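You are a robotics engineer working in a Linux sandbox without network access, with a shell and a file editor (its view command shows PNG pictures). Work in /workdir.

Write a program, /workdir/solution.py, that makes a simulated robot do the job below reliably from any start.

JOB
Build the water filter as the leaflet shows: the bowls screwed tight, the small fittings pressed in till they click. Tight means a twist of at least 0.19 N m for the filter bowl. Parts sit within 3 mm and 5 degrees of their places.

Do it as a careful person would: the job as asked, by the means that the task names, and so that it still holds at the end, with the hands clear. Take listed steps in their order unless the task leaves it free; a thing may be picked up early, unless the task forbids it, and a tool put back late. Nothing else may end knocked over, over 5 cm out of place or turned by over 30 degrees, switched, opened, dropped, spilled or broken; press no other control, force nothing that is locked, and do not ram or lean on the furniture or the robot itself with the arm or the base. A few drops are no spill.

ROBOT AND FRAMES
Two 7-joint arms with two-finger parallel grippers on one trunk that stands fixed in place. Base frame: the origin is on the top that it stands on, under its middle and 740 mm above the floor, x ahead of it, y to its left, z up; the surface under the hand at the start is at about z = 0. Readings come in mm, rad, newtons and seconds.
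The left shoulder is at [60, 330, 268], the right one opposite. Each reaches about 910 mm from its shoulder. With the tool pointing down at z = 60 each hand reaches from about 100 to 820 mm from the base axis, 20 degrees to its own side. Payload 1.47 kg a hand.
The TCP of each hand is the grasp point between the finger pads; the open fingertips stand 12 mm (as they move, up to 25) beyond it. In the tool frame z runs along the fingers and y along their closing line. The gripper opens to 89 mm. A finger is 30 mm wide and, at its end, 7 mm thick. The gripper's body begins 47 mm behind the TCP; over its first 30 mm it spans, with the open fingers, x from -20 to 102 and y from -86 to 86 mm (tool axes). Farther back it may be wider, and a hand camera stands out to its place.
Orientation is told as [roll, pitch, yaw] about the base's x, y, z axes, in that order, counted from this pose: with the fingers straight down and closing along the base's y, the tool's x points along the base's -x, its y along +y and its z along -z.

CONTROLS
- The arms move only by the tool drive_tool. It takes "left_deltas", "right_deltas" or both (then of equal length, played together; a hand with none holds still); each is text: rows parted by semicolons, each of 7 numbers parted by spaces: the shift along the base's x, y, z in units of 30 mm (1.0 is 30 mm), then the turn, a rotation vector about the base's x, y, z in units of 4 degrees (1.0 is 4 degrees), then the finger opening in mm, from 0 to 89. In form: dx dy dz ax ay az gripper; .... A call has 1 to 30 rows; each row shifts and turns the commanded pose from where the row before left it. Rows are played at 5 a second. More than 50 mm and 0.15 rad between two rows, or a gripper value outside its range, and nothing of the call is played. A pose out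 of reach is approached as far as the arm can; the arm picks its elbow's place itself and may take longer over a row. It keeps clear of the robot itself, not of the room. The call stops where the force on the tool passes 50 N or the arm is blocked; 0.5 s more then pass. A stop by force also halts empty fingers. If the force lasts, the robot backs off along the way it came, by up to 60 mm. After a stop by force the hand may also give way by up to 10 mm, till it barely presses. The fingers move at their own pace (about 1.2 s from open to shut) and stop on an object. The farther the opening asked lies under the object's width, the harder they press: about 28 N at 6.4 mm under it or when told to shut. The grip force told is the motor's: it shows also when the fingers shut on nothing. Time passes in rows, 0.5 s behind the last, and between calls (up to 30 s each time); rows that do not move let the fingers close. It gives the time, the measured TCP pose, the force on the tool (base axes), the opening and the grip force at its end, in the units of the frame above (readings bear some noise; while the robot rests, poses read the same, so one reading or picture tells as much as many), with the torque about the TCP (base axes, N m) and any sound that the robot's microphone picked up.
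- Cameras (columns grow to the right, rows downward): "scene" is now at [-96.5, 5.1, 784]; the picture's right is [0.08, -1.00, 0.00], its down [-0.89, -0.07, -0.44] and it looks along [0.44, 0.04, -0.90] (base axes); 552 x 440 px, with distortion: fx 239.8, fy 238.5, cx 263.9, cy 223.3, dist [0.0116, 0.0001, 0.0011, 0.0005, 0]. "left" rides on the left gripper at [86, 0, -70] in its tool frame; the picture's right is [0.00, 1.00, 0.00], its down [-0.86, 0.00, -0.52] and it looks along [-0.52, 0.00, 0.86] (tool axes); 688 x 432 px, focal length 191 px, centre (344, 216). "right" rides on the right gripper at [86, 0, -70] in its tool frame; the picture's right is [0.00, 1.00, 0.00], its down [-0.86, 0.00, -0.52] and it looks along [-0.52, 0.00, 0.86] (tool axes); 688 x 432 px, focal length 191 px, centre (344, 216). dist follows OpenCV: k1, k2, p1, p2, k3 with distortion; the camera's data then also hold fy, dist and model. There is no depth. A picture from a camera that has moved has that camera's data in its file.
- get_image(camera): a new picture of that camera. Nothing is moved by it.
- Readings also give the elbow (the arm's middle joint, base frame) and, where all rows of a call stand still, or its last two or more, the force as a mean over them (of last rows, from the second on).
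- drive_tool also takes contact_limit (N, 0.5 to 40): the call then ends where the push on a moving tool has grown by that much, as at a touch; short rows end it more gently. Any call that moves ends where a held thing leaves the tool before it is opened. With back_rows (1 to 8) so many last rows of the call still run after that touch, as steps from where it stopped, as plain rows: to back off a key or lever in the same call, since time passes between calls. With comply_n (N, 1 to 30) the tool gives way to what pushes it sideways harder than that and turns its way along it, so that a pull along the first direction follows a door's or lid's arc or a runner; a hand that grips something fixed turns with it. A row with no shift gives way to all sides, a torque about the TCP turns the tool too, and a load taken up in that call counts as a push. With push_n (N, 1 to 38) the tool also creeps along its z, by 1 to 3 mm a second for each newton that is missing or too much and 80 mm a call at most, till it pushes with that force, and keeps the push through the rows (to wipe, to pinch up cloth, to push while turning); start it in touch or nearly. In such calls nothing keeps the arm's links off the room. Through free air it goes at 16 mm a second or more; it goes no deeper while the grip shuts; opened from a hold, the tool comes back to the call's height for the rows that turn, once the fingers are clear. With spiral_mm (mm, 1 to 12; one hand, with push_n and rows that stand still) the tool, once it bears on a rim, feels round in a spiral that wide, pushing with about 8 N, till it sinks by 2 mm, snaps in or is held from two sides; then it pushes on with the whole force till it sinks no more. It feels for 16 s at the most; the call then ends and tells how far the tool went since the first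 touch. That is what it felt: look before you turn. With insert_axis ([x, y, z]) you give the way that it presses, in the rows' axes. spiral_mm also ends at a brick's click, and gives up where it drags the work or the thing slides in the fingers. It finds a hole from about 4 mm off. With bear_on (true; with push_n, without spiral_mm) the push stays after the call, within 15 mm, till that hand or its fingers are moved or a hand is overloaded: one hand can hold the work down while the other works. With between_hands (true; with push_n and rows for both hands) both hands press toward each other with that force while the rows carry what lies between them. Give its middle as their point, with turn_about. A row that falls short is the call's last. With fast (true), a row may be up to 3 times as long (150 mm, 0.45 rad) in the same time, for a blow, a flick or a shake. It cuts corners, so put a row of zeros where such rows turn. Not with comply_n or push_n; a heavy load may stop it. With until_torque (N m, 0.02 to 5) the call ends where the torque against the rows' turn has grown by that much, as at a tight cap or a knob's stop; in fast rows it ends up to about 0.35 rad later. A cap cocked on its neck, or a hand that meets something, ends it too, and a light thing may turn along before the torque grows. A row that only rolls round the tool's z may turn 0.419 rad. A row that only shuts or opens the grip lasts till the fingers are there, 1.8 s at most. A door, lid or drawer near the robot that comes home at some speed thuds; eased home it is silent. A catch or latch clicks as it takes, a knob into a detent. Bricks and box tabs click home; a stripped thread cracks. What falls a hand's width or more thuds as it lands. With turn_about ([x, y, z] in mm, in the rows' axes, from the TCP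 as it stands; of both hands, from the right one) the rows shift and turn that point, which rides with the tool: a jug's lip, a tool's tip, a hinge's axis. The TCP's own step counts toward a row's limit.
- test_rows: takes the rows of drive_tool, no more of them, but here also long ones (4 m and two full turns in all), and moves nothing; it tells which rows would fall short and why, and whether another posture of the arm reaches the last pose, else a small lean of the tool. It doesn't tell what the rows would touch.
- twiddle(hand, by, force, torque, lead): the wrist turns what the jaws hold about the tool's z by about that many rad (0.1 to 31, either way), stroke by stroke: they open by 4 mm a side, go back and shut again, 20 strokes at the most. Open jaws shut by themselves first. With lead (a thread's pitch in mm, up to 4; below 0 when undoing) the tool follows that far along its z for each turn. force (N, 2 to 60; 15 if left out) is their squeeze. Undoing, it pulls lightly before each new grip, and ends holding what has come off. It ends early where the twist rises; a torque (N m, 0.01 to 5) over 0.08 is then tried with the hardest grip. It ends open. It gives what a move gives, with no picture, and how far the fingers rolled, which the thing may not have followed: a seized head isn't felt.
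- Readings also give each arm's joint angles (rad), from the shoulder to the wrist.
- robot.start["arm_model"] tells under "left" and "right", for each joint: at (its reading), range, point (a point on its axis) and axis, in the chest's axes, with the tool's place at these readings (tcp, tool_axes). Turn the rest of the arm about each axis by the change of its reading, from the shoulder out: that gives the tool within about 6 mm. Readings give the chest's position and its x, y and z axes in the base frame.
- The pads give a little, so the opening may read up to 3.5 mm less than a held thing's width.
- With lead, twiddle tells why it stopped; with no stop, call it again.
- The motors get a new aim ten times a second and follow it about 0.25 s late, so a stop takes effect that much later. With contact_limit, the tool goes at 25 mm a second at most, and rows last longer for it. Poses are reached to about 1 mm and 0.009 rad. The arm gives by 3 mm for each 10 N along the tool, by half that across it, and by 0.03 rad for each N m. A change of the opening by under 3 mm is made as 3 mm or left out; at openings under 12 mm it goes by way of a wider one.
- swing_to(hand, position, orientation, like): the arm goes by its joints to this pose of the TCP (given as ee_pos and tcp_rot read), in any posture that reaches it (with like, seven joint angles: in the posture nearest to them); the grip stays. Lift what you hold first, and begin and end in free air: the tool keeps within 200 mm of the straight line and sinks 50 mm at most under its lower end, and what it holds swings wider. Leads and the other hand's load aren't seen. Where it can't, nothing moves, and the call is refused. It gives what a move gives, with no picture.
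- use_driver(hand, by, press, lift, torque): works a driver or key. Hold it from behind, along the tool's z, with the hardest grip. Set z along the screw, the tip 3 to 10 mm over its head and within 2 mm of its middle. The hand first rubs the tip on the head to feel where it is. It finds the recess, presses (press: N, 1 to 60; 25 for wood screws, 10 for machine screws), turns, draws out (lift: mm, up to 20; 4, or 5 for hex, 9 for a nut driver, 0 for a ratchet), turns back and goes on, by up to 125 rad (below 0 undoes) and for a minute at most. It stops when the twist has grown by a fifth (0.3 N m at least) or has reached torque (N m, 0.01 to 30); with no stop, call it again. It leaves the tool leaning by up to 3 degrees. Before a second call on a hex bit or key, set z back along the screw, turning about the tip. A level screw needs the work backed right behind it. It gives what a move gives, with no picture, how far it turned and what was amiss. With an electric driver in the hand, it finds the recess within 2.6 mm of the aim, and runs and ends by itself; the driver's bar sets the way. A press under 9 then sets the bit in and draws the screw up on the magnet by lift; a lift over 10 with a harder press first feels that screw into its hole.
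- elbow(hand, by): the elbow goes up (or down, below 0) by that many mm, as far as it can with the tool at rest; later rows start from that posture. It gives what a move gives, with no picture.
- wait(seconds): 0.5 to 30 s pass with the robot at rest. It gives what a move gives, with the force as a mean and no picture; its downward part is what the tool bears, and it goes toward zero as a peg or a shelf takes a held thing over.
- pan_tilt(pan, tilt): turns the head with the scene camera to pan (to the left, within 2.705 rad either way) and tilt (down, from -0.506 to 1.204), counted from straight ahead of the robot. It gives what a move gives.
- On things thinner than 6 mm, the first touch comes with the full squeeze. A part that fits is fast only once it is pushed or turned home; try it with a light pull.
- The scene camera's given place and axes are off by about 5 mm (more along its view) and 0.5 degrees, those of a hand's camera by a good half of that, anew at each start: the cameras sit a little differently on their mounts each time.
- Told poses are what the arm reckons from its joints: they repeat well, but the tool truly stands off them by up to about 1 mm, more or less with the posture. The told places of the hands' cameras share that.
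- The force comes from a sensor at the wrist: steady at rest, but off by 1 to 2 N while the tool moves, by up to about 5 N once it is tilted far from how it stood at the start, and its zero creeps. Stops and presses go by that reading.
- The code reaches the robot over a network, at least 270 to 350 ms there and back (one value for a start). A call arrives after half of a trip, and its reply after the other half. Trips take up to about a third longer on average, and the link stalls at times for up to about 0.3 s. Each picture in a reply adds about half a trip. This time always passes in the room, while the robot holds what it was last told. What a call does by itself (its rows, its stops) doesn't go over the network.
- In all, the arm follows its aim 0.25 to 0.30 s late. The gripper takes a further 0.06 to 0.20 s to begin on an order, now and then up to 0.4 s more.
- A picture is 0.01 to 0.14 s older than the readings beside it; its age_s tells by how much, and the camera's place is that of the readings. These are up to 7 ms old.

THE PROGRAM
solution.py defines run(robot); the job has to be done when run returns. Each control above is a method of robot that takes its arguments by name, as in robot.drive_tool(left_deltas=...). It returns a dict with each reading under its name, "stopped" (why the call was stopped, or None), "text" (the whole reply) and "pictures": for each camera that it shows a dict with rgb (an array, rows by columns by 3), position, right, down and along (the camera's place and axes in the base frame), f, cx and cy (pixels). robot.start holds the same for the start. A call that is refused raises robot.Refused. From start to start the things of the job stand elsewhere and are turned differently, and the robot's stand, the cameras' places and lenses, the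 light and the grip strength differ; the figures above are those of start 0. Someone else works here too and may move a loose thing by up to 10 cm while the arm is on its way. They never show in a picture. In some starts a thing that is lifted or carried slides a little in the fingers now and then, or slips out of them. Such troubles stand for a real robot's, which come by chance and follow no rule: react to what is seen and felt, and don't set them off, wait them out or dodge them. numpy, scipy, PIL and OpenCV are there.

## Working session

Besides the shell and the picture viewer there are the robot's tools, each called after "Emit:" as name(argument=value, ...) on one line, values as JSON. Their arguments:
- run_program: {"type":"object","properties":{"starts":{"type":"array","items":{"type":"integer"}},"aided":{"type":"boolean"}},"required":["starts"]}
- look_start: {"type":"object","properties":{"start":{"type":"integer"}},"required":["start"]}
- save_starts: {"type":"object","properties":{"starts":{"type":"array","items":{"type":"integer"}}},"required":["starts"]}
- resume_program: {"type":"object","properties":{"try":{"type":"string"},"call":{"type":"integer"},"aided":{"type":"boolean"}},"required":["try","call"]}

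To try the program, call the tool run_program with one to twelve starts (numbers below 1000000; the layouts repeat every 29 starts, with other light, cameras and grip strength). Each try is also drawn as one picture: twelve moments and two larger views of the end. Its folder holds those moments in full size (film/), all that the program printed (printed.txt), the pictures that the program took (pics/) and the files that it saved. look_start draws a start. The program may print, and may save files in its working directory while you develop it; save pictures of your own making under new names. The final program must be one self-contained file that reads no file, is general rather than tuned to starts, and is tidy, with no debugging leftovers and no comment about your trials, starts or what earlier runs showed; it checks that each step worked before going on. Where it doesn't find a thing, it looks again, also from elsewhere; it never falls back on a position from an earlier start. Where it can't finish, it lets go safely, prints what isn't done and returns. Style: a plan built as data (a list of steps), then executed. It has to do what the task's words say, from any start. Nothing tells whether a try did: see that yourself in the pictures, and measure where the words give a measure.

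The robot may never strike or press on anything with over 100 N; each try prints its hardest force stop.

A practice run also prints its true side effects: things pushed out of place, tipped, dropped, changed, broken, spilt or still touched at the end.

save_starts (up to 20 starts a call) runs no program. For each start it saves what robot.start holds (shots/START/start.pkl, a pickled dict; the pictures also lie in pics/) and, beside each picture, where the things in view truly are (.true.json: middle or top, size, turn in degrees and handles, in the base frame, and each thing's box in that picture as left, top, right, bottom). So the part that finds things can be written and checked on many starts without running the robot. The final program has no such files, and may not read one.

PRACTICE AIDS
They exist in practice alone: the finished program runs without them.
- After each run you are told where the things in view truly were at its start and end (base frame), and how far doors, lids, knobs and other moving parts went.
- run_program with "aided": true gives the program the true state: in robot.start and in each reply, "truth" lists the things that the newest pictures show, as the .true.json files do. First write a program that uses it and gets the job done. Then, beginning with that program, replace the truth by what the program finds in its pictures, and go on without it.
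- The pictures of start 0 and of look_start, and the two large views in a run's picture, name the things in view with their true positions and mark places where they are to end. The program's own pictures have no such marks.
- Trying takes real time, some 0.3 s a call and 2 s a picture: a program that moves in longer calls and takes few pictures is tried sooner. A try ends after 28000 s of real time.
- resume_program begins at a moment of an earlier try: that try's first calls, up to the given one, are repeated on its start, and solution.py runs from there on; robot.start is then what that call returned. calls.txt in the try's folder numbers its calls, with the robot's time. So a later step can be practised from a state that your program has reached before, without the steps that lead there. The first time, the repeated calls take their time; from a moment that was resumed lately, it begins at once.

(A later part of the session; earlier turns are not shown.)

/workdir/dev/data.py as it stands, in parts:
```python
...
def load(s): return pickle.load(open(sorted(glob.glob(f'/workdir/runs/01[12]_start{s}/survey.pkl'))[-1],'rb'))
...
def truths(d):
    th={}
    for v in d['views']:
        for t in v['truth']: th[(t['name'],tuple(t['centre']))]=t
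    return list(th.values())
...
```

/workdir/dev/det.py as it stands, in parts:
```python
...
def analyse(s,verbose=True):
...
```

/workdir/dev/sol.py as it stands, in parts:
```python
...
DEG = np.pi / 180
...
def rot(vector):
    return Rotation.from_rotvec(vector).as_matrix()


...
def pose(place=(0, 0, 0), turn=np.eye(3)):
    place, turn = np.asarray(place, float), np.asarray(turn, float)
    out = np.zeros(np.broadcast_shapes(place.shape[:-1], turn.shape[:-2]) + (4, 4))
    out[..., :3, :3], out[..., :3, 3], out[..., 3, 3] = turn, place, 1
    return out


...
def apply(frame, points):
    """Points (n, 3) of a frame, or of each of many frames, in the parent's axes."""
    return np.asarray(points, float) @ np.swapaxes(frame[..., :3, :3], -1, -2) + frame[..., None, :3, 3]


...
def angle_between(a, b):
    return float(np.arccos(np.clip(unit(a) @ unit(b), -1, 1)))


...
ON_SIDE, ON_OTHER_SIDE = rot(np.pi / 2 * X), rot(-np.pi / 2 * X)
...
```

```bash
cd /workdir; cat dev/build.sh dev/data.py dev/det.py dev/cal.py dev/cal1.py dev/collect.py
```

```text
#!/bin/bash
cd /workdir; cat src/[a-z]_*.py > dev/sol.py
from sol import *
import pickle,glob
np.set_printoptions(precision=2,suppress=True,linewidth=190)
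STARTS=[0,1,3,4,6,7,12,13,18,19,21,22]
def load(s): return pickle.load(open(sorted(glob.glob(f'/workdir/runs/01[12]_start{s}/survey.pkl'))[-1],'rb'))
def cam(P): return pose(P['position'],np.column_stack([P['right'],P['down'],P['along']]))
def toolof(v): r=v['read'];h=v['hand']; return pose(r[h+'_ee_pos'],tool_turn(*r[h+'_tcp_rot']))
def truths(d):
    th={}
    for v in d['views']:
        for t in v['truth']: th[(t['name'],tuple(t['centre']))]=t
    return list(th.values())
def proj(C,pts):
    q=apply(inverse(C),np.atleast_2d(pts)); return q[:,:2]/q[:,2:]*191.2+(344,216),q[:,2]
TABLE=block((-200,800),(-700,750),(-20,0),GREY)
def mkview(v,arms=None,mount=CAMERA_MOUNT,told=False):
    T=cam(v['P'])@inverse(CAMERA_MOUNT) if told else toolof(v); r=v['read']
    rob=(fingers(r[v['hand']+'_finger_gap'])+PALM[:2]).at(T)
    w=View(v['P'],T@mount,rob); w.tool=T; w.hand=v['hand']; return w
def show(view,own,scene,reach=3,K=4,pad=12,size=None):
    own=own[own.colours!=GLASS]; e=view.edges(own,scene,reach)
    uv,_=view.project(own.skin(10)); c=(uv.max(0)+uv.min(0))/2; r=(uv.max(0)-uv.min(0)).max()/2+pad
    if size: K=size/(2*r)
    M=np.array([[K,0,K*(r-c[0])],[0,K,K*(r-c[1])]]); n=size or int(2*r*K)
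    im=cv2.warpAffine(view.rgb,M,(n,n),flags=cv2.INTER_CUBIC)
    if e:
        for p,q,f in zip(view.project(e.points)[0],e.pixels,e.found):
            a=tuple((M@[*p,1]).round().astype(int)); b=tuple((M@[*q,1]).round().astype(int))
            if f: cv2.line(im,a,b,(255,0,255),1)
            cv2.circle(im,a,1,(0,255,0) if f else (255,0,0),-1)
    return im
def tile(ims,cols,name='/tmp/m.png'):
    ims=list(ims)+[ims[0]*0]*(-len(ims)%cols)
    cv2.imwrite(name,np.vstack([np.hstack(ims[k:k+cols]) for k in range(0,len(ims),cols)])[:,:,::-1])
from data import *
import sys
def views_of(d):
    arms=arms_of(d['start']); frame=MAST+joined(a.column for a in arms.values()); mounts={}
    for h in HANDS:
        mounts[h]=calibrate([View(v['P'],CAMERA_MOUNT,finger_links(89)) for v in d['views'] if v['hand']==h])
    out=[]
    for v in d['views']:
        h=v['hand']; o=HANDS[h=='left']; r=v['read']; T=toolof(v)
        rob=(fingers(89)+PALM[:2]).at(T)+frame+arms[o].solids(np.array(r[o+'_joint angles']))+arms[h].solids(np.array(r[h+'_joint angles']))[:8]
        w=View(v['P'],T@mounts[h],rob); w.tool=T; w.hand=h; out.append(w)
    return out,mounts
def newparts(): return [Part('filter bowl',BOWL) for _ in range(3)]+[Part('orange cartridge',CARTRIDGES[ORANGE]),Part('flow knob',KNOB),Part('flush stopper',STOPPER),Part('inlet elbow',ELBOW),Part('black cartridge',CARTRIDGES[BLACK]),Part('white cartridge',CARTRIDGES[WHITE]),Part('filter spout',SPOUT)]
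def analyse(s,verbose=True):
    d=load(s); T=truths(d); t0=time.process_time(); views,mounts=views_of(d); b=Bench(newparts()); ev=Evidence(views); b.find_fixtures(ev); t1=time.process_time()
    tr=lambda n:[t for t in T if n in t['name']]
    if verbose:
        cams=pickle.load(open('cams0.pkl','rb'))[0]
        print(s,'cam',*[(inverse(cams[s,h])@mounts[h])[:3,3] for h in HANDS if (s,h) in cams],'base',b.base[:3,3]-np.r_[tr('base')[0]['centre'][:2],8],rotvec(b.base[:3,:3])/DEG,'board',b.board[:3,3]-np.r_[tr('board')[0]['centre'][:2],0],
          'leaf',None if b.leaflet is None else (inverse(b.leaflet)@[*tr('leaflet')[0]['centre'],1])[:2],[round(f.match,2) for f in b.last],'t %.1f'%(t1-t0))
    line=''
    for p in b.parts:
        ok=b.find(p,ev); ms='/'.join('%.0f'%(100*f.match) for f in b.last); p.fits=b.last
        if not ok: line+=f' | {p.name[-7:]} MISSING {ms}'; continue
        c=apply(p.pose,[p.kind.middle])[0]; t=min(tr(p.name),key=lambda t:np.linalg.norm(t['centre']-c)); e=c-t['centre']; p.truth=t
        tilt=angle_between(p.pose[:3,2],Z)/DEG; dt=min(abs(tilt-t['tilt']),abs(180-tilt-t['tilt']) if 'cartr' in p.name else 999)
        line+=' | %s%s %.1f,%.1f,%.1f t%.0f %s'%('!!' if np.linalg.norm(e)>3 or dt>6 else '',p.name.split()[0 if 'cartr' in p.name else 1][:3],*e,dt,ms)
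    if verbose: print('   ',line,'t %.1f'%(time.process_time()-t1),flush=True)
    return b,views
if __name__=='__main__':
    for s in map(int,sys.argv[1:]): analyse(s)
from data import *
import scipy.sparse as sp, scipy.sparse.linalg as spl
def attach(shape,local):
    k=np.abs(shape.grown(0.03).distances(local)); L=shape._local(local); rad=np.hypot(L[...,0],L[...,1])
    dz=np.abs(np.abs(L[...,2])-shape.halves[:,2]); dr=np.abs(rad-shape.halves[:,0]); db=np.where(shape.bores>0,np.abs(rad-shape.bores),99)
    e=np.abs(np.abs(L)-shape.halves); e.sort(-1)
    k=k+np.where(shape.round,np.minimum(dr,db+dz),e[...,1])
    i=k.argmin(1); n=np.arange(len(local)); l=L[n,i]; bore=(db<dr)[n,i]&shape.round[i]
    h=shape.halves[i].copy(); h[bore,:2]=shape.bores[i][bore,None]
    return i,l/h,bore
def place(shape,att):
    i,u,bore=att; h=shape.halves[i].copy(); h[bore,:2]=shape.bores[i][bore,None]
    return np.einsum('nij,nj->ni',shape.frames[i,:3,:3],u*h)+shape.frames[i,:3,3]
class Bundle:
    # items: dict(build=fn(theta)->Solids, pose key or None, frame fn, view, cam key, scene)
    def __init__(s,theta): s.theta=dict(theta); s.t0=dict(theta); s.cams={}; s.poses={}; s.firm={}; s.p0={}; s.items=[]; s.offs={}; s.camsig=(2.5,.006); s.offsig=.6; s.tsig=3
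    def add(s,build,key,view,cam,scene,intool=False):
        s.cams.setdefault(cam,CAMERA_MOUNT.copy()); s.offs.setdefault(cam,np.zeros(3)); s.items.append((build,key,view,cam,scene,intool))
    def setpose(s,key,P,firm): s.poses[key]=P; s.p0[key]=P; s.firm[key]=firm
    def step(s,reach,inner=3):
        names=list(s.theta); nT=len(names); ci={c:nT+9*k for k,c in enumerate(s.cams)}; pi={p:nT+9*len(ci)+6*k for k,p in enumerate(s.poses)}; N=nT+9*len(ci)+6*len(pi)
        obs=[]; shapes={b:b(s.theta) for b in {it[0] for it in s.items}}
        def setup(it):
            b,key,v,c,scene,intool=it; T=shifted(v.tool,s.offs[c]); v.frame=T@s.cams[c]; return T if key is None else (T@s.poses[key] if intool else s.poses[key])
        for it in s.items:
            P=setup(it); b,key,v,c,scene,intool=it; sh=shapes[b]; rob=v.robot
            if key is None: v.robot=finger_links(89).at(P)
            e=v.edges(sh[sh.colours!=GLASS].at(P),scene,reach); v.robot=rob
            if e: obs.append((it,e,attach(sh,apply(inverse(P),e.points))))
        for _ in range(inner):
            H=np.zeros((N,N)); g=np.zeros(N); shapes={b:b(s.theta) for b in shapes}; stat={}
            pert={b:[(k,b({**s.theta,n:s.theta[n]+.1})) for k,n in enumerate(names)] for b in shapes}
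            pert={b:[(k,q) for k,q in pert[b] if not(np.allclose(q.frames,shapes[b].frames) and np.allclose(q.halves,shapes[b].halves) and np.allclose(q.bores,shapes[b].bores))] for b in shapes}
            for it,e,att in obs:
                P=setup(it); b,key,v,c,scene,intool=it; loc=place(shapes[b],att); pts=apply(P,loc); err,r=v.misfit(e,pts); cols=[];idx=[]
                for k,q in pert[b]: cols.append((((place(q,att)-loc)/.1@P[:3,:3].T)*r).sum(1)); idx.append(k)
                R=v.frame[:3,:3]; cols+=list((-r@R).T)+list((-cross(pts-v.eye,r)@R).T); idx+=range(ci[c],ci[c]+6)
                if key is not None and not intool: cols+=list(-r.T); idx+=range(ci[c]+6,ci[c]+9)
                if key is not None:
                    A=v.tool[:3,:3] if intool else np.eye(3)
                    cols+=list((r@A).T)+list((cross(pts-P[:3,3],r)@A).T); idx+=range(pi[key],pi[key]+6)
                J=np.array(cols).T; sc=max(.3*reach,.5); w=e.found/(1+(err/sc)**2)*min(1,40/len(err))/.5**2
                H[np.ix_(idx,idx)]+=J.T*w@J; g[idx]+=J.T@(w*err); stat.setdefault(b.__name__,[]).append(np.where(e.found,err,np.nan))
            for k,n in enumerate(names): H[k,k]+=1/s.tsig**2; g[k]-=(s.theta[n]-s.t0[n])/s.tsig**2
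            for c,k in ci.items():
                E=inverse(CAMERA_MOUNT)@s.cams[c]; x=np.r_[E[:3,3],rotvec(E[:3,:3]),s.offs[c]]; f=1/np.repeat([*s.camsig,s.offsig],3)**2
                H[range(k,k+9),range(k,k+9)]+=f; g[k:k+9]-=f*x
            for p,k in pi.items():
                x=np.r_[s.poses[p][:3,3]-s.p0[p][:3,3],rotvec(s.poses[p][:3,:3]@s.p0[p][:3,:3].T)]; H[k:k+6,k:k+6]+=s.firm[p]; g[k:k+6]-=s.firm[p]@x
            C=np.linalg.inv(H); d=C@g
            for k,n in enumerate(names): s.theta[n]+=d[k]
            for c,k in ci.items(): s.cams[c]=s.cams[c]@pose(d[k:k+3],rot(d[k+3:k+6])); s.offs[c]+=d[k+6:k+9]
            for p,k in pi.items(): P=s.poses[p]; s.poses[p]=pose(P[:3,3]+d[k:k+3],rot(d[k+3:k+6])@P[:3,:3])
        s.sd=np.sqrt(np.diag(C))[:nT]
        print(reach,{k:(round(float(np.nanmedian(np.abs(np.concatenate(v)))),3),round(float(np.isfinite(np.concatenate(v)).mean()),2)) for k,v in stat.items()},flush=True)
    def report(s):
        print(' '.join(f'{n}={v:.2f}({d:.2f})' for (n,v),d in zip(s.theta.items(),s.sd)))
        E=np.array([np.r_[(inverse(CAMERA_MOUNT)@m)[:3,3],rotvec((inverse(CAMERA_MOUNT)@m)[:3,:3])/DEG,s.offs[c]] for c,m in s.cams.items()]); print('cam mean',E.mean(0),'sd',E.std(0))
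from cal import *
import sys
told=len(sys.argv)>1
th=dict(sW=88,sK=3,sO=-82,sy2=140,sx0=0,bx=48,by=165,bz=32,cr=16.5,ring=15,sx=22,sy=142,sr=10,sz=48,br=23,boss=44,dr=21,pr=7,pz=60,
 pa=13.7,pb=15.3,pt=7,ptip=10.6,ptip2=11,pgap=44.4,ry=8.3,Bx=130,By=330,Bc=15)
def base(t):
    S={WHITE:(t['sx0'],t['sW']),BLACK:(t['sx0'],t['sK']),ORANGE:(t['sx0'],t['sO'])}; y2=t['sy2']; x,y=t['sx'],t['sy']; z=t['bz']
    return joined([post(z,z+.6,t['ring'],RED,at=(-x,y)),post(z,z+.6,t['ring'],BLUE,at=(x,y)),slab(t['bx'],t['by'],(0,z),t['cr'],STEEL),post(z,z+3,10.5,UNKNOWN,at=(-x,-y2)),post(z,50,3,UNKNOWN,at=(-x,-y2))]
     +[post(z,t['sz'],t['sr'],WHITE,at=p) for p in((-x,y),(x,y),(x,-y2))]
     +[post(z,t['boss'],t['br'],WHITE,at=p)+post(t['boss'],t['boss']+.4,t['dr'],c,at=p)+post(t['boss'],t['pz'],t['pr'],WHITE,at=p) for c,p in S.items()])
def pad(t):
    h,tip=t['pgap'],t['ptip']
    return joined(block((-t['pa'],t['pa']),(s*h,s*(h+2)),(tip-36,tip),BLACK)+block((-t['pb'],t['pb']),(s*(h+2),s*(h+t['pt'])),(-26,t['ptip2']),BLACK)+block((-t['pb'],t['pb']),(s*(h+6),s*(h+t['ry'])),(-26,0),BLACK) for s in(-1,1))
def board(t): return slab(t['Bx'],t['By'],(0,8),t['Bc'],BEIGE)
B=Bundle(th)
for s in STARTS:
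    d=load(s); c=np.array([t['centre'] for t in truths(d) if 'base' in t['name']][0]); P=pose((c[0],c[1],8)); Q=pose((c[0]+62,c[1],0))
    B.setpose(s,P,firmness(.1,.0003)); B.setpose(-s-1,Q,firmness(.1,.0003))
    for v in d['views']:
        w=mkview(v,told=told); B.add(base,s,w,(s,w.hand),TABLE+BOARD_SHAPE.at(Q)); B.add(pad,None,w,(s,w.hand),Solids()); B.add(board,-s-1,w,(s,w.hand),TABLE+BASE_SHAPE.at(P))
for r in (6,3,2,2,2): B.step(r,2)
B.report()
pickle.dump((B.cams,B.offs,B.theta),open(f'cams{int(told)}.pkl','wb'))
it=B.items
for k in (1,40,100): it[k][2].robot=finger_links(89).at(it[k][2].tool)
tile([show(it[k][2],base(B.theta).at(B.poses[it[k][1]]),it[k][4],size=640) for k in (3,39,63)]+[show(it[k][2],pad(B.theta).at(shifted(it[k][2].tool,B.offs[it[k][3]])),Solids(),size=640) for k in (1,40,100)],3,f'/tmp/m{int(told) or ""}.png')
import sys; sys.path.insert(0,'/workdir/dev')
from sol import *
import pickle
def run(robot):
    b=Body(robot); out=dict(start={k:v for k,v in robot.start.items()},views=[])
    unk=block((-300,900),(-900,900),(-50,180))+block((520,900),(-900,900),(0,290))+block((650,900),(-900,900),(0,900))
    def park(h): h.go_to([pose((90,h.side*620,330),tool_turn(yaw=y)) for y in np.arange(8)*np.pi/4],unk+h.surroundings())
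    L,R=b.hands
    for h in (R,L):
        try: park(h)
        except Trouble as e: print('park',h.name,e)
    for h in (L,R):
        for (x,y,yaw) in [(250,390,-90*h.side),(235,130,0),(345,130,180),(345,380,180)]:
            try: h.go_to([pose((x,h.side*y,250),tool_turn(yaw=(yaw+d)*DEG)) for d in(0,)],unk+h.surroundings())
            except Trouble as e: print(h.name,x,y,yaw,e); continue
            b.call('wait',seconds=0.5); r=b.call('get_image',camera=h.name)
            out['views'].append(dict(hand=h.name,P=r['pictures'][h.name],truth=r.get('truth'),read={k:v for k,v in b.readings.items() if k not in('pictures','truth','text','arm_model')}))
        park(h)
    print('time',b.readings['time'],'cpu',time.process_time())
    pickle.dump(out,open('survey.pkl','wb'))
```

View /workdir/start0/pics/000_scene.png

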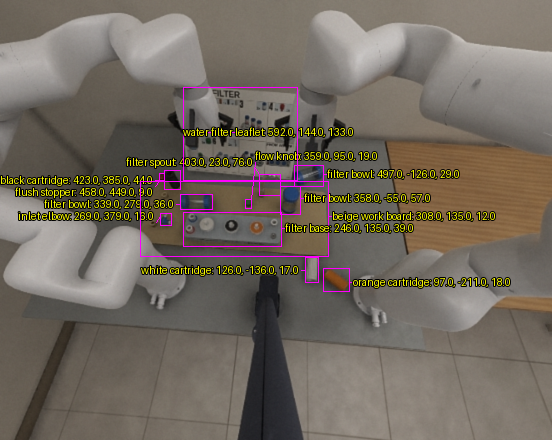

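```bash
cd /workdir; cat dev/summ.py; python3 dev/summ.py 0 29; python3 -c "
import json;d=json.load(open('shots/0/pics/000_scene.true.json'));print(json.dumps(d)[:3500])"
```

```text
import json,glob,pickle,sys
ab={'beige work board':'brd','black cartridge':'K','white cartridge':'W','orange cartridge':'O','filter bowl':'B','filter spout':'sp','flow knob':'kn','flush stopper':'st','inlet elbow':'el','water filter leaflet':'lf','filter base':'base'}
for s in range(int(sys.argv[1]),int(sys.argv[2])):
    th={}
    for c in ['scene','left','right']:
        for t in json.load(open(f'shots/{s}/pics/000_{c}.true.json'))['things']:
            th[(t['name'],tuple(t['centre']))]=t
    print(s,'; '.join('%s %d,%d,%d y%d t%d'%(ab[k[0]],*k[1],th[k]['yaw'],th[k]['tilt']) for k in sorted(th) if ab[k[0]] not in('brd',)))
0 K 423,385,44 y-19 t0; base 246,135,39 y-90 t0; B 339,279,36 y94 t90; B 358,-55,57 y-90 t0; B 497,-126,29 y26 t90; sp 403,23,76 y0 t4; kn 359,95,19 y31 t0; st 458,449,9 y102 t90; el 269,379,16 y19 t90; O 97,-211,18 y145 t90; lf 592,144,133 y-92 t0; W 126,-136,17 y-93 t90
1 K 220,240,44 y-48 t0; base 246,35,39 y-90 t0; B 306,-293,36 y-90 t100; B 358,-155,57 y-90 t0; B 403,224,36 y-132 t90; sp 403,-77,76 y0 t4; kn 350,-22,19 y144 t0; st 308,364,17 y-166 t90; el 323,296,16 y146 t90; O 170,-350,17 y170 t90; lf 567,134,133 y-88 t0; W 250,-222,44 y-140 t0
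2 K 191,240,44 y-34 t0; base 246,35,39 y-90 t0; B 286,-260,36 y-28 t90; B 382,105,36 y25 t90; B 399,215,36 y1 t90; sp 403,-77,76 y0 t4; kn 414,13,19 y-99 t0; st 217,470,10 y-97 t90; el 435,281,16 y21 t90; O 139,-230,18 y-93 t90; lf 581,105,133 y-90 t0; W 243,-175,44 y-37 t0
3 K 139,410,17 y-107 t90; base 246,135,39 y-90 t0; B 404,-77,36 y140 t90; B 406,329,36 y-28 t90; B 421,-191,37 y-90 t101; sp 403,23,76 y0 t4; kn 343,53,19 y90 t0; st 123,494,10 y149 t90; el 251,379,16 y31 t90; O 306,-179,44 y136 t0; lf 595,71,133 y-88 t0; W 135,-147,18 y96 t90
4 K 187,308,44 y179 t0; base 246,35,39 y-90 t0; B 344,-276,36 y-90 t89; B 346,98,36 y-83 t90; B 354,255,36 y12 t90; sp 403,-77,76 y0 t4; kn 428,33,19 y82 t0; st 340,359,18 y60 t91; el 451,319,13 y-30 t112; O 226,-277,44 y-170 t0; lf 586,17,133 y-86 t0; W 127,-158,17 y-97 t90
5 K 279,287,44 y167 t0; base 246,35,39 y-90 t0; B 341,206,36 y-101 t90; B 362,-269,36 y-76 t90; B 365,-163,36 y96 t90; sp 403,-77,76 y0 t4; kn 359,79,19 y149 t0; st 461,366,9 y5 t90; el 395,294,16 y88 t90; O 127,-242,17 y87 t90; lf 595,61,133 y-91 t0; W 262,-184,44 y171 t0
6 K 198,317,44 y47 t0; base 246,85,39 y-90 t0; B 290,-295,31 y30 t94; B 380,182,36 y-116 t90; B 405,90,36 y0 t89; sp 403,-27,76 y0 t4; kn 327,-47,19 y-21 t0; st 402,374,18 y-123 t90; el 460,324,8 y159 t90; O 229,-300,17 y-3 t90; lf 553,85,133 y-90 t0; W 124,-127,17 y-86 t90
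7 K 318,358,44 y-158 t0; base 246,85,39 y-90 t0; B 358,-105,57 y-90 t0; B 358,275,57 y-90 t0; B 378,-242,37 y-90 t101; sp 403,-27,76 y0 t4; kn 327,154,19 y-36 t0; st 311,402,18 y-119 t90; el 433,330,16 y74 t90; O 270,-309,17 y3 t90; lf 585,128,133 y-93 t0; W 127,21,17 y-98 t90
8 K 314,284,44 y83 t0; base 246,35,39 y-90 t0; B 267,-182,36 y-26 t90; B 391,214,36 y-45 t90; B 437,-289,35 y-18 t89; sp 403,-77,76 y0 t4; kn 424,12,19 y116 t0; st 361,360,18 y113 t91; el 169,232,12 y168 t90; O 247,-293,44 y75 t0; lf 593,42,133 y-91 t0; W 119,-208,17 y90 t90
9 K 130,194,44 y-21 t0; base 196,-15,39 y-90 t0; B 299,49,36 y-29 t90; B 308,-205,57 y-90 t0; B 349,-326,36 y-2 t90; sp 353,-127,76 y0 t4; kn 354,-22,19 y-85 t0; st 167,273,18 y100 t90; el 198,227,16 y152 t90; O 205,-304,44 y-66 t0; lf 545,-36,133 y-96 t0; W 200,-229,44 y-7 t0
10 K 121,124,17 y179 t90; base 246,35,39 y-90 t0; B 320,-249,36 y93 t90; B 344,54,36 y-99 t90; B 358,-155,57 y-90 t0; sp 403,-77,76 y0 t4; kn 358,255,19 y137 t0; st 238,346,18 y-144 t90; el 186,235,16 y-122 t90; O 197,-262,44 y-27 t0; lf 578,41,133 y-92 t0; W 485,-193,17 y-83 t90
11 K 265,280,44 y50 t0; base 246,35,39 y-90 t0; B 341,187,36 y93 t90; B 344,-25,36 y-87 t90; B 428,-257,36 y0 t89; sp 403,-77,76 y0 t4; kn 414,169,19 y93 t0; st 418,387,10 y116 t90; el 410,275,16 y-34 t90; O 312,-264,44 y163 t0; lf 588,111,133 y-90 t0; W 211,-179,44 y-169 t0
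12 K 290,241,44 y87 t0; base 196,-15,39 y-90 t0; B 296,-328,36 y-90 t91; B 308,-205,57 y-90 t0; B 353,132,36 y66 t90; sp 353,-127,76 y0 t4; kn 343,39,19 y-102 t0; st 287,286,18 y-24 t90; el 136,189,16 y-155 t90; O 383,-313,44 y117 t0; lf 547,-28,133 y-91 t0; W 133,-241,44 y111 t0
13 K 185,349,44 y0 t0; base 246,85,39 y-90 t0; B 362,246,36 y44 t90; B 390,103,36 y-76 t90; B 407,-220,36 y0 t89; sp 403,-27,76 y0 t4; kn 273,294,19 y166 t0; st 307,382,18 y95 t90; el 452,329,11 y0 t69; O 240,-228,44 y-146 t0; lf 556,69,133 y-91 t0; W 129,109,17 y172 t90
14 K 226,294,44 y105 t0; base 246,35,39 y-90 t0; B 291,-349,28 y-141 t90; B 358,-155,57 y-90 t0; B 396,188,36 y-125 t90; sp 403,-77,76 y0 t4; kn 406,29,19 y26 t0; st 428,385,9 y39 t90; el 415,282,16 y-19 t90; O 225,-343,17 y-165 t90; lf 588,-15,133 y-87 t0; W 210,-195,44 y-126 t0
15 K 193,283,44 y-95 t0; base 246,35,39 y-90 t0; B 358,-155,57 y-90 t0; B 371,-280,36 y-90 t89; B 391,239,36 y48 t90; sp 403,-77,76 y0 t4; kn 348,124,19 y-29 t0; st 418,314,17 y-73 t90; el 193,234,16 y25 t90; O 290,-290,44 y-101 t0; lf 580,8,133 y-96 t0; W 228,-180,44 y-90 t0
16 K 335,350,44 y-56 t0; base 246,85,39 y-90 t0; B 358,275,57 y-90 t0; B 368,-249,35 y-90 t88; B 379,78,36 y-88 t90; sp 403,-27,76 y0 t4; kn 368,192,19 y167 t0; st 331,411,18 y114 t91; el 454,326,12 y36 t90; O 270,-297,17 y96 t90; lf 561,36,133 y-93 t0; W 127,-172,17 y174 t90
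17 K 223,307,44 y-120 t0; base 196,35,39 y-90 t0; B 291,-165,36 y170 t90; B 308,-294,36 y-90 t89; B 359,216,36 y0 t89; sp 353,-77,76 y0 t4; kn 328,-1,19 y-147 t0; st 350,407,10 y-78 t90; el 338,286,16 y-18 t90; O 214,-272,44 y-177 t0; lf 526,-28,133 y-89 t0; W 185,-211,44 y-54 t0
18 K 347,266,44 y-30 t0; base 246,35,39 y-90 t0; B 348,-112,36 y-177 t90; B 381,-253,36 y-90 t90; B 403,38,36 y-1 t90; sp 403,-77,76 y0 t4; kn 326,189,19 y-117 t0; st 350,383,16 y92 t180; el 424,315,16 y-84 t90; O 212,-342,17 y-87 t90; lf 581,124,133 y-86 t0; W 290,-217,44 y168 t0
19 K 456,303,36 y-93 t0; base 246,35,39 y-90 t0; B 322,-340,31 y-146 t94; B 344,182,36 y-104 t90; B 398,-165,36 y-19 t90; sp 403,-77,76 y0 t4; kn 333,22,19 y28 t0; st 368,345,17 y-120 t90; el 383,269,16 y-166 t90; O 264,-351,17 y-164 t90; lf 566,42,133 y-87 t0; W 130,-218,17 y81 t90
20 K 185,243,44 y19 t0; base 246,35,39 y-90 t0; B 212,-256,36 y176 t90; B 365,42,36 y-54 t90; B 367,135,36 y3 t90; sp 403,-77,76 y0 t4; kn 342,-20,19 y-7 t0; st 291,355,18 y148 t90; el 434,280,16 y-20 t90; O 292,-251,44 y-96 t0; lf 601,7,133 y-91 t0; W 228,-180,44 y-90 t0
21 K 129,187,44 y47 t0; base 196,-15,39 y-90 t0; B 283,-361,34 y-31 t97; B 295,-62,36 y-108 t90; B 308,-205,57 y-90 t0; sp 353,-127,76 y0 t4; kn 373,71,19 y83 t0; st 306,336,16 y123 t180; el 153,262,16 y94 t90; O 347,-325,44 y89 t0; lf 544,51,133 y-82 t0; W 446,-276,17 y90 t90
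22 K 274,214,44 y-5 t0; base 196,-15,39 y-90 t0; B 176,-301,36 y-90 t90; B 307,55,36 y-94 t90; B 346,138,36 y145 t90; sp 353,-127,76 y0 t4; kn 291,-134,19 y-118 t0; st 322,376,10 y91 t90; el 308,260,30 y-90 t0; O 240,-337,44 y173 t0; lf 532,35,133 y-83 t0; W 75,-98,17 y0 t90
23 K 301,307,44 y-50 t0; base 246,35,39 y-90 t0; B 358,-155,57 y-90 t0; B 360,205,36 y145 t90; B 413,-271,36 y45 t90; sp 403,-77,76 y0 t4; kn 386,-8,19 y-28 t0; st 474,334,10 y-34 t90; el 163,268,12 y-167 t90; O 192,-274,44 y-131 t0; lf 574,73,133 y-94 t0; W 186,-180,44 y-13 t0
24 K 221,262,44 y160 t0; base 246,35,39 y-90 t0; B 298,-278,36 y-59 t91; B 372,18,36 y-56 t90; B 395,174,36 y-1 t90; sp 403,-77,76 y0 t4; kn 361,-77,19 y10 t0; st 331,337,18 y-57 t90; el 421,303,16 y-109 t90; O 207,-343,17 y92 t90; lf 592,12,133 y-92 t0; W 217,-199,44 y174 t0
25 K 225,323,44 y98 t0; base 246,85,39 y-90 t0; B 291,291,36 y150 t90; B 358,-105,57 y-90 t0; B 394,-212,36 y-163 t90; sp 403,-27,76 y0 t4; kn 373,279,19 y-2 t0; el 372,339,16 y-159 t90; O 282,-298,17 y-4 t90; lf 581,183,133 y-88 t0; W 282,-192,44 y-10 t0
26 K 127,256,18 y89 t90; base 246,35,39 y-90 t0; B 269,255,36 y35 t90; B 299,-173,36 y167 t90; B 304,-264,36 y-159 t90; sp 403,-77,76 y0 t4; kn 336,138,19 y94 t0; st 387,380,10 y164 t90; el 187,290,16 y-167 t90; O 486,-253,17 y-94 t90; lf 587,34,133 y-91 t0; W 216,-237,44 y-24 t0
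27 K 203,359,44 y-180 t0; base 246,135,39 y-90 t0; B 358,-55,57 y-90 t0; B 358,156,36 y10 t90; B 419,-156,36 y-1 t91; sp 403,23,76 y0 t4; kn 423,208,19 y164 t0; st 292,415,18 y-2 t90; el 440,402,12 y33 t90; O 130,-231,17 y41 t90; lf 553,116,133 y-90 t0; W 281,-130,44 y138 t0
28 K 376,269,44 y80 t0; base 246,35,39 y-90 t0; B 358,-245,57 y-90 t0; B 358,-155,57 y-90 t0; B 384,40,36 y169 t90; sp 403,-77,76 y0 t4; kn 401,162,19 y-169 t0; st 462,370,16 y17 t180; el 173,262,14 y178 t90; O 199,-254,44 y-99 t0; lf 571,82,133 y-89 t0; W 228,-180,44 y-90 t0
{"time_s": 0.0, "things": [{"name": "white cartridge", "centre": [126.0, -136.0, 17.0], "size": [35.0, 35.0, 72.0], "yaw": -93.0, "tilt": 90, "foot_top_z": [-6.0, 41.0], "box": [305, 257, 318, 282]}, {"name": "black cartridge", "centre": [423.0, 385.0, 44.0], "size": [35.0, 35.0, 72.0], "yaw": -19.0, "tilt": 0, "foot_top_z": [8.0, 80.0], "box": [164, 170, 180, 189]}, {"name": "orange cartridge", "centre": [97.0, -211.0, 18.0], "size": [35.0, 35.0, 72.0], "yaw": 145.0, "tilt": 90, "foot_top_z": [-5.0, 41.0], "box": [323, 268, 349, 291]}, {"name": "filter bowl", "centre": [339.0, 279.0, 36.0], "size": [57.0, 57.0, 98.0], "yaw": 94.0, "tilt": 90, "foot_top_z": [7.0, 65.0], "box": [180, 194, 212, 209]}, {"name": "filter bowl", "centre": [358.0, -55.0, 57.0], "size": [57.0, 57.0, 98.0], "yaw": -90.0, "tilt": 0, "foot_top_z": [8.0, 106.0], "box": [280, 186, 300, 214]}, {"name": "filter bowl", "centre": [497.0, -126.0, 29.0], "size": [57.0, 57.0, 98.0], "yaw": 26.0, "tilt": 90, "foot_top_z": [-7.0, 64.0], "box": [294, 165, 323, 186]}, {"name": "filter spout", "centre": [403.0, 23.0, 76.0], "size": [20.0, 67.0, 134.0], "yaw": 0.0, "tilt": 4, "foot_top_z": [7.0, 145.0], "box": [259, 174, 280, 195]}, {"name": "inlet elbow", "centre": [269.0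, 379.0, 16.0], "size": [16.0, 36.0, 40.0], "yaw": 19.0, "tilt": 90, "foot_top_z": [8.0, 24.0], "box": [160, 213, 171, 225]}, {"name": "flush stopper", "centre": [458.0, 449.0, 9.0], "size": [19.0, 19.0, 32.0], "yaw": 102.0, "tilt": 90, "foot_top_z": [-2.0, 21.0], "box": [159, 173, 164, 181]}, {"name": "flow knob", "centre": [359.0, 95.0, 19.0], "size": [26.0, 26.0, 22.0], "yaw": 31.0, "tilt": 0, "foot_top_z": [8.0, 30.0], "box": [245, 199, 251, 208]}, {"name": "water filter leaflet", "centre": [592.0, 144.0, 133.0], "size": [420.0, 193.0, 265.0], "yaw": -92.0, "tilt": 0, "foot_top_z": [0.0, 265.0], "box": [183, 87, 297, 180]}, {"name": "beige work board", "centre": [308.0, 135.0, 12.0], "size": [660.0, 260.0, 24.0], "yaw": -90.0, "tilt": 0, "foot_top_z": [0.0, 24.0], "box": [140, 181, 328, 256]}, {"name": "filter base", "centre": [246.0, 135.0, 39.0], "size": [330.0, 96.0, 62.0], "yaw": -90.0, "tilt": 0, "foot_top_z": [8.0, 70.0], "box": [183, 212, 281, 246]}]}
```

```bash
cd /workdir; ls runs/004_start0 runs/005_start0 runs/006_start15 runs/007_start15 runs/010_start22 runs/010_start13 runs/010_start27; cat dev/mont.py; python3 -c "
import pickle
d=pickle.load(open('runs/004_start0/K.pkl','rb')) if __import__('os').path.exists('runs/004_start0/K.pkl') else None
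print(type(d), d.keys() if d else '')"
```

```text
runs/004_start0:
K.pkl
K.png
W.pkl
W.png
baseL.pkl
baseL.png
baseL2.pkl
baseL2.png
baseM.pkl
baseM.png
baseM2.pkl
baseM2.png
baseR.pkl
baseR.png
baseR2.pkl
baseR2.png
bowl.pkl
bowl.png
calls.txt
el.pkl
el.png
el2.pkl
el2.png
film
film.png
kn.pkl
kn.png
pics
printed.txt
solution.py
sp.pkl
sp.png
st.pkl
st.png

runs/005_start0:
b0.pkl
b0.png
b1.pkl
b1.png
b2.pkl
b2.png
b3.pkl
b3.png
b4.pkl
b4.png
b5.pkl
b5.png
b6.pkl
b6.png
b7.pkl
b7.png
b8.pkl
b8.png
calls.txt
film
film.png
g0.pkl
g0.png
g1.pkl
g1.png
g2.pkl
g2.png
g3.pkl
g3.png
g4.pkl
g4.png
pics
printed.txt
solution.py

runs/006_start15:
calls.txt
done_w.pkl
done_w.png
film
film.png
held_b.pkl
held_b.png
held_w.pkl
held_w.png
over_b.pkl
over_b.png
over_b2.pkl
over_b2.png
over_w.pkl
over_w.png
pics
pre_b.pkl
pre_b.png
printed.txt
solution.py
tw1.pkl
tw1.png

runs/007_start15:
calls.txt
done_k.pkl
done_k.png
film
film.png
held_k.pkl
held_k.png
over_k.pkl
over_k.png
pics
printed.txt
solution.py
tight.pkl
tight.png

runs/010_start13:
a.pkl
a.png
b.pkl
b.png
c.pkl
c.png
calls.txt
d.pkl
d.png
e.pkl
e.png
film
film.png
pics
printed.txt
solution.py

runs/010_start22:
a.pkl
a.png
b.pkl
b.png
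c.pkl
c.png
calls.txt
d.pkl
d.png
e.pkl
e.png
film
film.png
pics
printed.txt
solution.py

runs/010_start27:
a.pkl
a.png
b.pkl
b.png
c.pkl
c.png
calls.txt
film
film.png
pics
printed.txt
solution.py
import sys
from PIL import Image, ImageDraw
# mont.py cols x0,y0,x1,y1 scale files...
cols=int(sys.argv[1]); box=tuple(map(int,sys.argv[2].split(','))); k=float(sys.argv[3]); fs=sys.argv[4:]
w,h=int((box[2]-box[0])*k),int((box[3]-box[1])*k)
W=Image.new('RGB',(w*cols,h*((len(fs)+cols-1)//cols)))
for i,f in enumerate(fs):
    im=Image.open(f).convert('RGB').crop(box).resize((w,h),Image.LANCZOS)
    ImageDraw.Draw(im).text((3,3),'/'.join(f.split('/')[-2:])[-34:],fill=(255,255,0))
    W.paste(im,((i%cols)*w,(i//cols)*h))
W.save('/tmp/m.png')
<class 'dict'> dict_keys(['P', 'truth', 'read'])
```

```bash
cd /workdir/runs; python3 ../dev/mont.py 4 174,20,514,330 1.3 004_start0/{K,W,bowl,el,el2,kn,sp,st}.png 010_start22/{a,b}.png 010_start27/{a,b}.png
```

```text
(no output)
```

View /tmp/m.png

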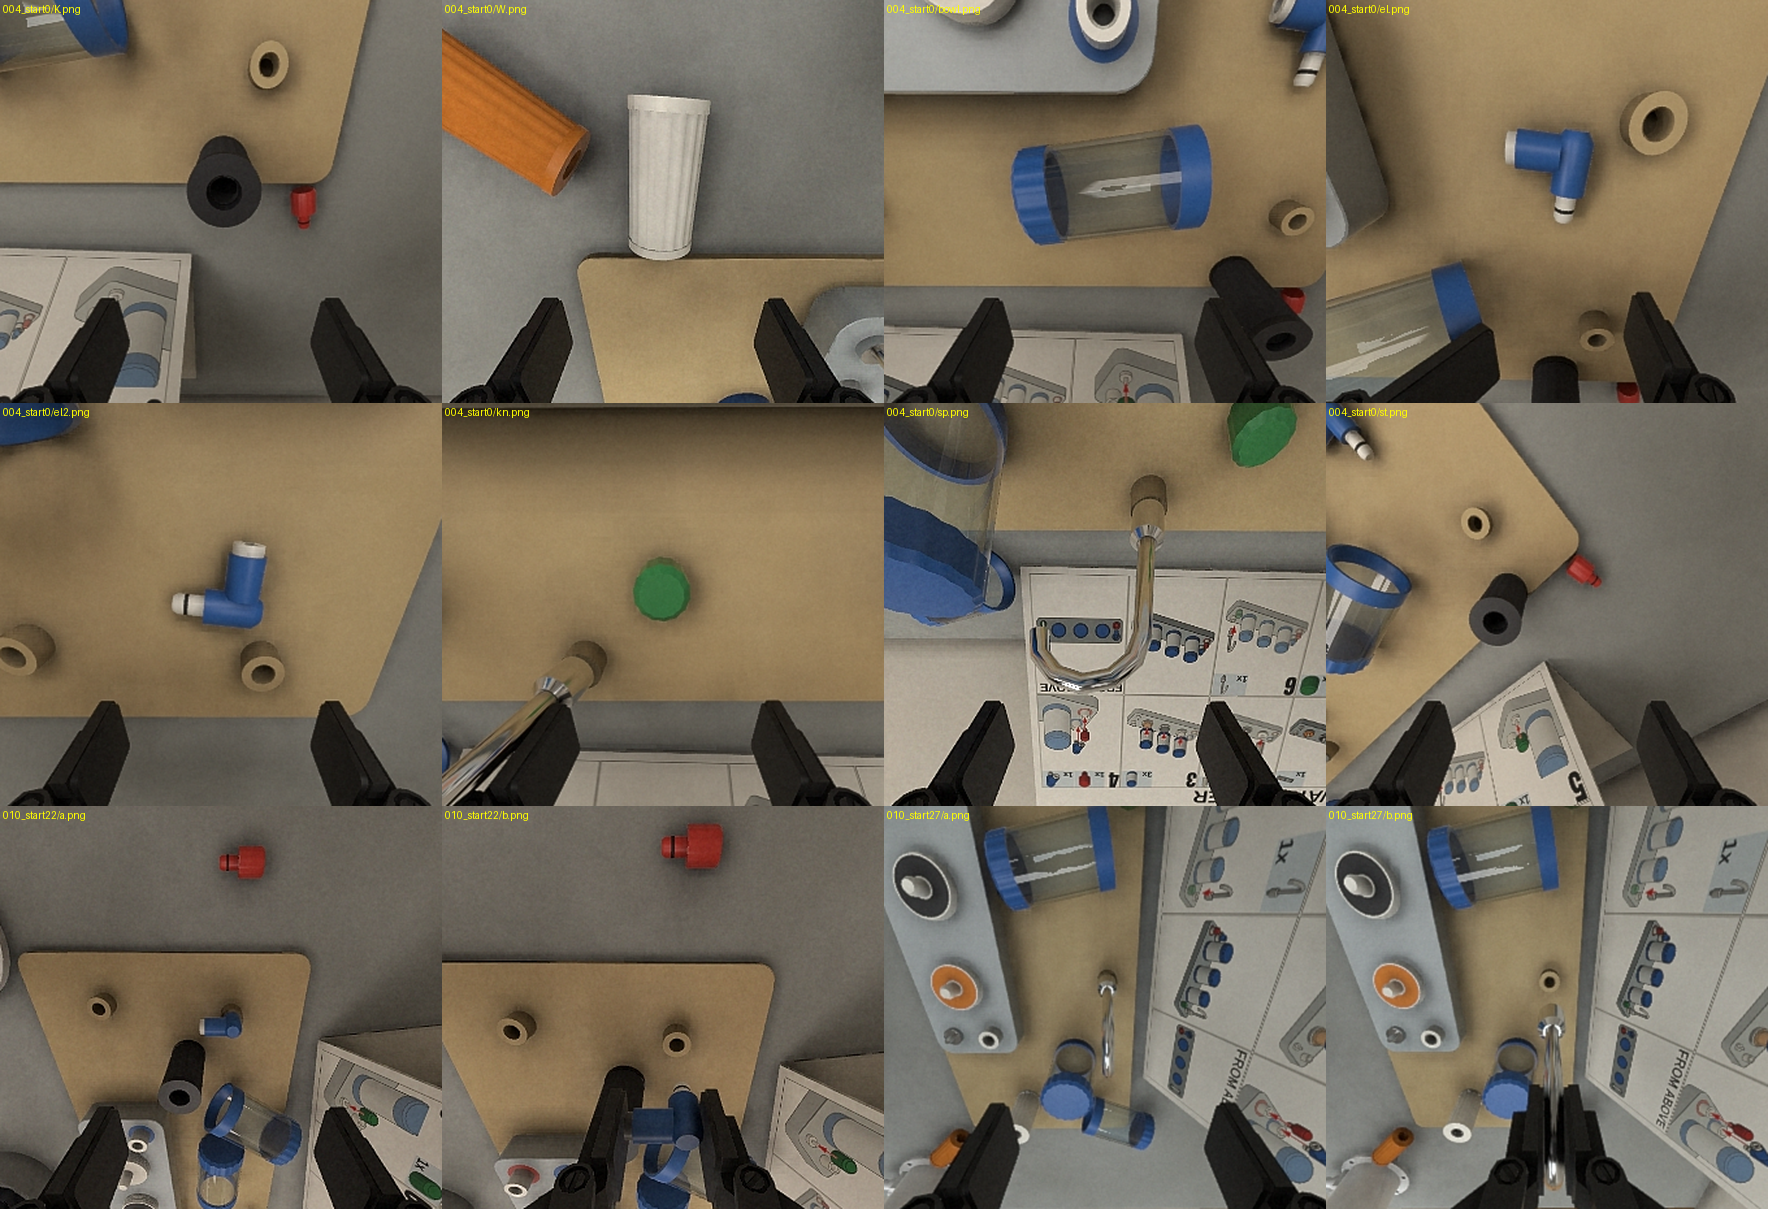

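```bash
cd /workdir/dev; ./build.sh; cat > init.py <<'E'
from det import *
import sys
out={}
for s in map(int,sys.argv[2:]):
    b,views=analyse(s); d=load(s); T=truths(d); res=[]
    for t in T:
        p=[p for p in b.parts if p.name==t['name']]
        if not p: continue
        k=p[0].kind; c=np.array(t['centre'])
        cands=[f for q in p for f in q.fits if np.linalg.norm(apply(f.pose,[k.middle])[0]-c)<6 and (abs(angle_between(f.pose[:3,2],Z)/DEG-t['tilt'])<12 or 'cartr' in t['name'])]
        if 'knob' in t['name'] or ('white' in t['name']):
            R=np.eye(3) if t['tilt']==0 else rot(Z*t['yaw']*DEG)@ON_SIDE
            P=pose(c-R@k.middle,R)
        elif cands: P=max(cands,key=lambda f:f.match).pose
        else: print('  none for',s,t); continue
        res.append((t['name'],P,t))
    out[s]=dict(parts=res,base=b.base,board=b.board,leaflet=b.leaflet)
pickle.dump(out,open(f'init{sys.argv[1]}.pkl','wb'))
E
(python3 init.py a 0 1 3 4 6 7 > /tmp/a.txt &  python3 init.py b 12 13 18 19 21 22 > /tmp/b.txt; wait); cat /tmp/b.txt; grep none /tmp/a.txt
```

```text
12 cam [ 0.32  0.52 -0.28] [ 0.3  -0.04  0.06] base [-0.1  -0.08 -1.46] [ 0.04 -0.01 -0.14] board [ 0.15  0.28 -1.29] leaf [93.85  1.01] [np.float64(0.71), np.float64(0.1)] t 9.3
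     | bow 0.6,-0.5,-1.6 t0 84/61/79/57/76 | bow -0.3,-0.1,-1.6 t0 76/79/88/65/51 | bow 0.2,-0.5,-2.6 t0 79/27/14/11/14 | ora 0.0,-0.4,-0.2 t0 98/24/20/25/25 | !!kno -0.2,-1.4,-3.1 t93 82/71/73/82/67 | !!sto 0.7,0.4,-3.1 t1 88/47/57/59/54 | elb -0.5,0.1,-1.8 t0 80/57/34/54/34 | bla 0.8,0.3,-1.8 t0 90/36/20/37/33 | rtridge MISSING 15/18/13/9/8 | r spout MISSING 32/18/22/25/27 t 10.3
  none for 12 {'name': 'filter spout', 'centre': [353.0, -127.0, 76.0], 'size': [20.0, 67.0, 134.0], 'yaw': 0.0, 'tilt': 4, 'foot_top_z': [7.0, 145.0]}
13 cam [ 0.1  -0.11  0.17] [0.67 0.01 0.02] base [ 0.02  0.26 -0.45] [ 0.03  0.01 -0.04] board [ 0.01  0.32 -0.6 ] leaf None [np.float64(0.2), np.float64(0.15)] t 7.7
     | bow -0.1,0.4,-1.3 t0 78/85/49/64/80 | bow -0.1,0.5,-0.6 t0 78/49/80/62/44 | bow 0.3,0.6,-1.5 t0 78/49/62/44/24 | ora 0.2,0.8,-0.7 t0 93/25/24/25/15 | !!kno 0.2,0.5,-2.7 t94 81/82/83/79/84 | sto -0.4,0.1,-1.2 t2 91/50/54/60/39 | !!elb 0.5,-0.1,0.4 t8 54/36/38/71/37 | bla -0.2,-0.1,-0.6 t0 98/31/27/26/21 | rtridge MISSING 20/28/27/19/21 | !!spo 172.4,14.5,-66.0 t78 56/55/55/61/51 t 10.4
18 cam [-0.45 -0.07  0.03] [ 0.32  0.53 -0.22] base [ 0.58 -0.18 -0.47] [ 0.01 -0.04  0.04] board [ 0.43  0.09 -0.52] leaf [95.19 -0.87] [np.float64(0.22), np.float64(0.65)] t 8.5
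     | bow 1.0,-0.4,-0.1 t0 83/57/66/53/83 | bow 0.4,-1.1,-2.1 t1 66/53/83/44/67 | bow 0.2,-0.3,-1.9 t0 66/53/51/35/26 | !!ora -0.5,-0.1,-3.1 t1 92/91/90/26/25 | !!kno 0.5,-0.1,-0.7 t86 76/74/76/68/74 | sto -0.4,0.1,-1.6 t2 94/53/49/52/56 | !!elb 0.4,-0.9,-0.1 t7 86/49/44/47/55 | bla 0.1,0.2,-0.2 t0 97/33/18/29/27 | whi 0.1,0.1,-0.7 t1 9/82/11/0/10 | spo 0.4,1.1,1.3 t2 54/46/25/36/16 t 10.3
19 cam [ 0.73  0.29 -0.1 ] [-0.1   0.01 -0.03] base [-0.17  0.66 -1.25] [ 0.11 -0.02 -0.15] board [ 0.36  0.11 -0.4 ] leaf [91.73 -0.42] [np.float64(0.5), np.float64(0.13)] t 8.9
     | bow 0.5,-0.4,-0.6 t0 88/81/77/61/73 | bow 0.6,0.3,-1.2 t0 81/77/61/68/52 | bow -0.3,-0.1,-2.7 t0 77/52/72/41/28 | ora 0.6,0.5,0.1 t0 94/88/51/93/35 | kno 0.2,0.2,-0.5 t1 69/75/75/77/92 | sto 1.0,-0.1,-2.2 t0 82/47/50/82/36 | !!elb -0.4,1.1,-2.9 t2 81/55/43/39/54 | bla 0.6,-0.6,-0.3 t0 64/20/24/40/21 | whi 0.5,0.0,1.2 t0 65/40/23/47/39 | spo -0.1,-0.1,-2.3 t0 70/21/24/36/37 t 9.6
21 cam [-0.35  0.21 -0.07] [0.25 0.07 0.02] base [-0.15 -0.28 -0.66] [ 0.02 -0.03 -0.07] board [-0.23 -0.45 -1.04] leaf [94.65 -0.23] [np.float64(0.71), np.float64(0.23)] t 10.3
     | bow -0.4,0.0,-1.7 t1 77/58/74/83/49 | bow 0.3,0.0,-2.4 t0 77/78/58/49/40 | bow 0.0,-0.1,-0.8 t0 77/59/49/43/40 | ora -0.3,-0.6,-0.8 t0 94/28/29/67/23 | !!kno -0.4,-0.2,-3.3 t96 72/68/72/75/70 | sto 0.3,-1.1,-1.9 t3 84/51/62/50/56 | elb 0.2,0.4,-1.5 t3 78/47/51/49/59 | bla -0.2,-0.7,-1.0 t0 88/28/31/17/64 | whi -0.3,-0.3,0.2 t1 12/13/12/72/37 | r spout MISSING 19/19/23/19/19 t 10.7
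  none for 21 {'name': 'filter spout', 'centre': [353.0, -127.0, 76.0], 'size': [20.0, 67.0, 134.0], 'yaw': 0.0, 'tilt': 4, 'foot_top_z': [7.0, 145.0]}
22 cam [ 0.26 -0.03  0.03] [ 0.89  0.28 -0.12] base [-0.2   0.14 -0.4 ] [ 0.03  0.01 -0.25] board [-0.18 -0.05 -0.71] leaf None [np.float64(0.24), np.float64(0.26)] t 8.4
     | bow 0.3,-0.6,-1.4 t0 77/75/61/65/20 | bow -0.1,0.9,0.1 t0 76/59/66/36/63 | bow -1.2,-0.4,0.3 t0 66/48/41/25/35 | ora -0.0,0.8,-1.3 t1 77/23/18/52/24 | kno 0.7,0.7,-0.3 t3 67/61/61/65/75 | sto 1.0,0.3,-1.1 t0 94/49/53/47/93 | elb -0.3,0.5,-1.4 t4 92/55/46/90/36 | bla 0.2,-0.1,0.0 t0 92/34/24/38/21 | rtridge MISSING 20/13/23/24/23 | !!spo 198.8,58.9,-66.4 t88 59/52/52/44/50 t 16.7
  none for 22 {'name': 'filter spout', 'centre': [353.0, -127.0, 76.0], 'size': [20.0, 67.0, 134.0], 'yaw': 0.0, 'tilt': 4, 'foot_top_z': [7.0, 145.0]}
```

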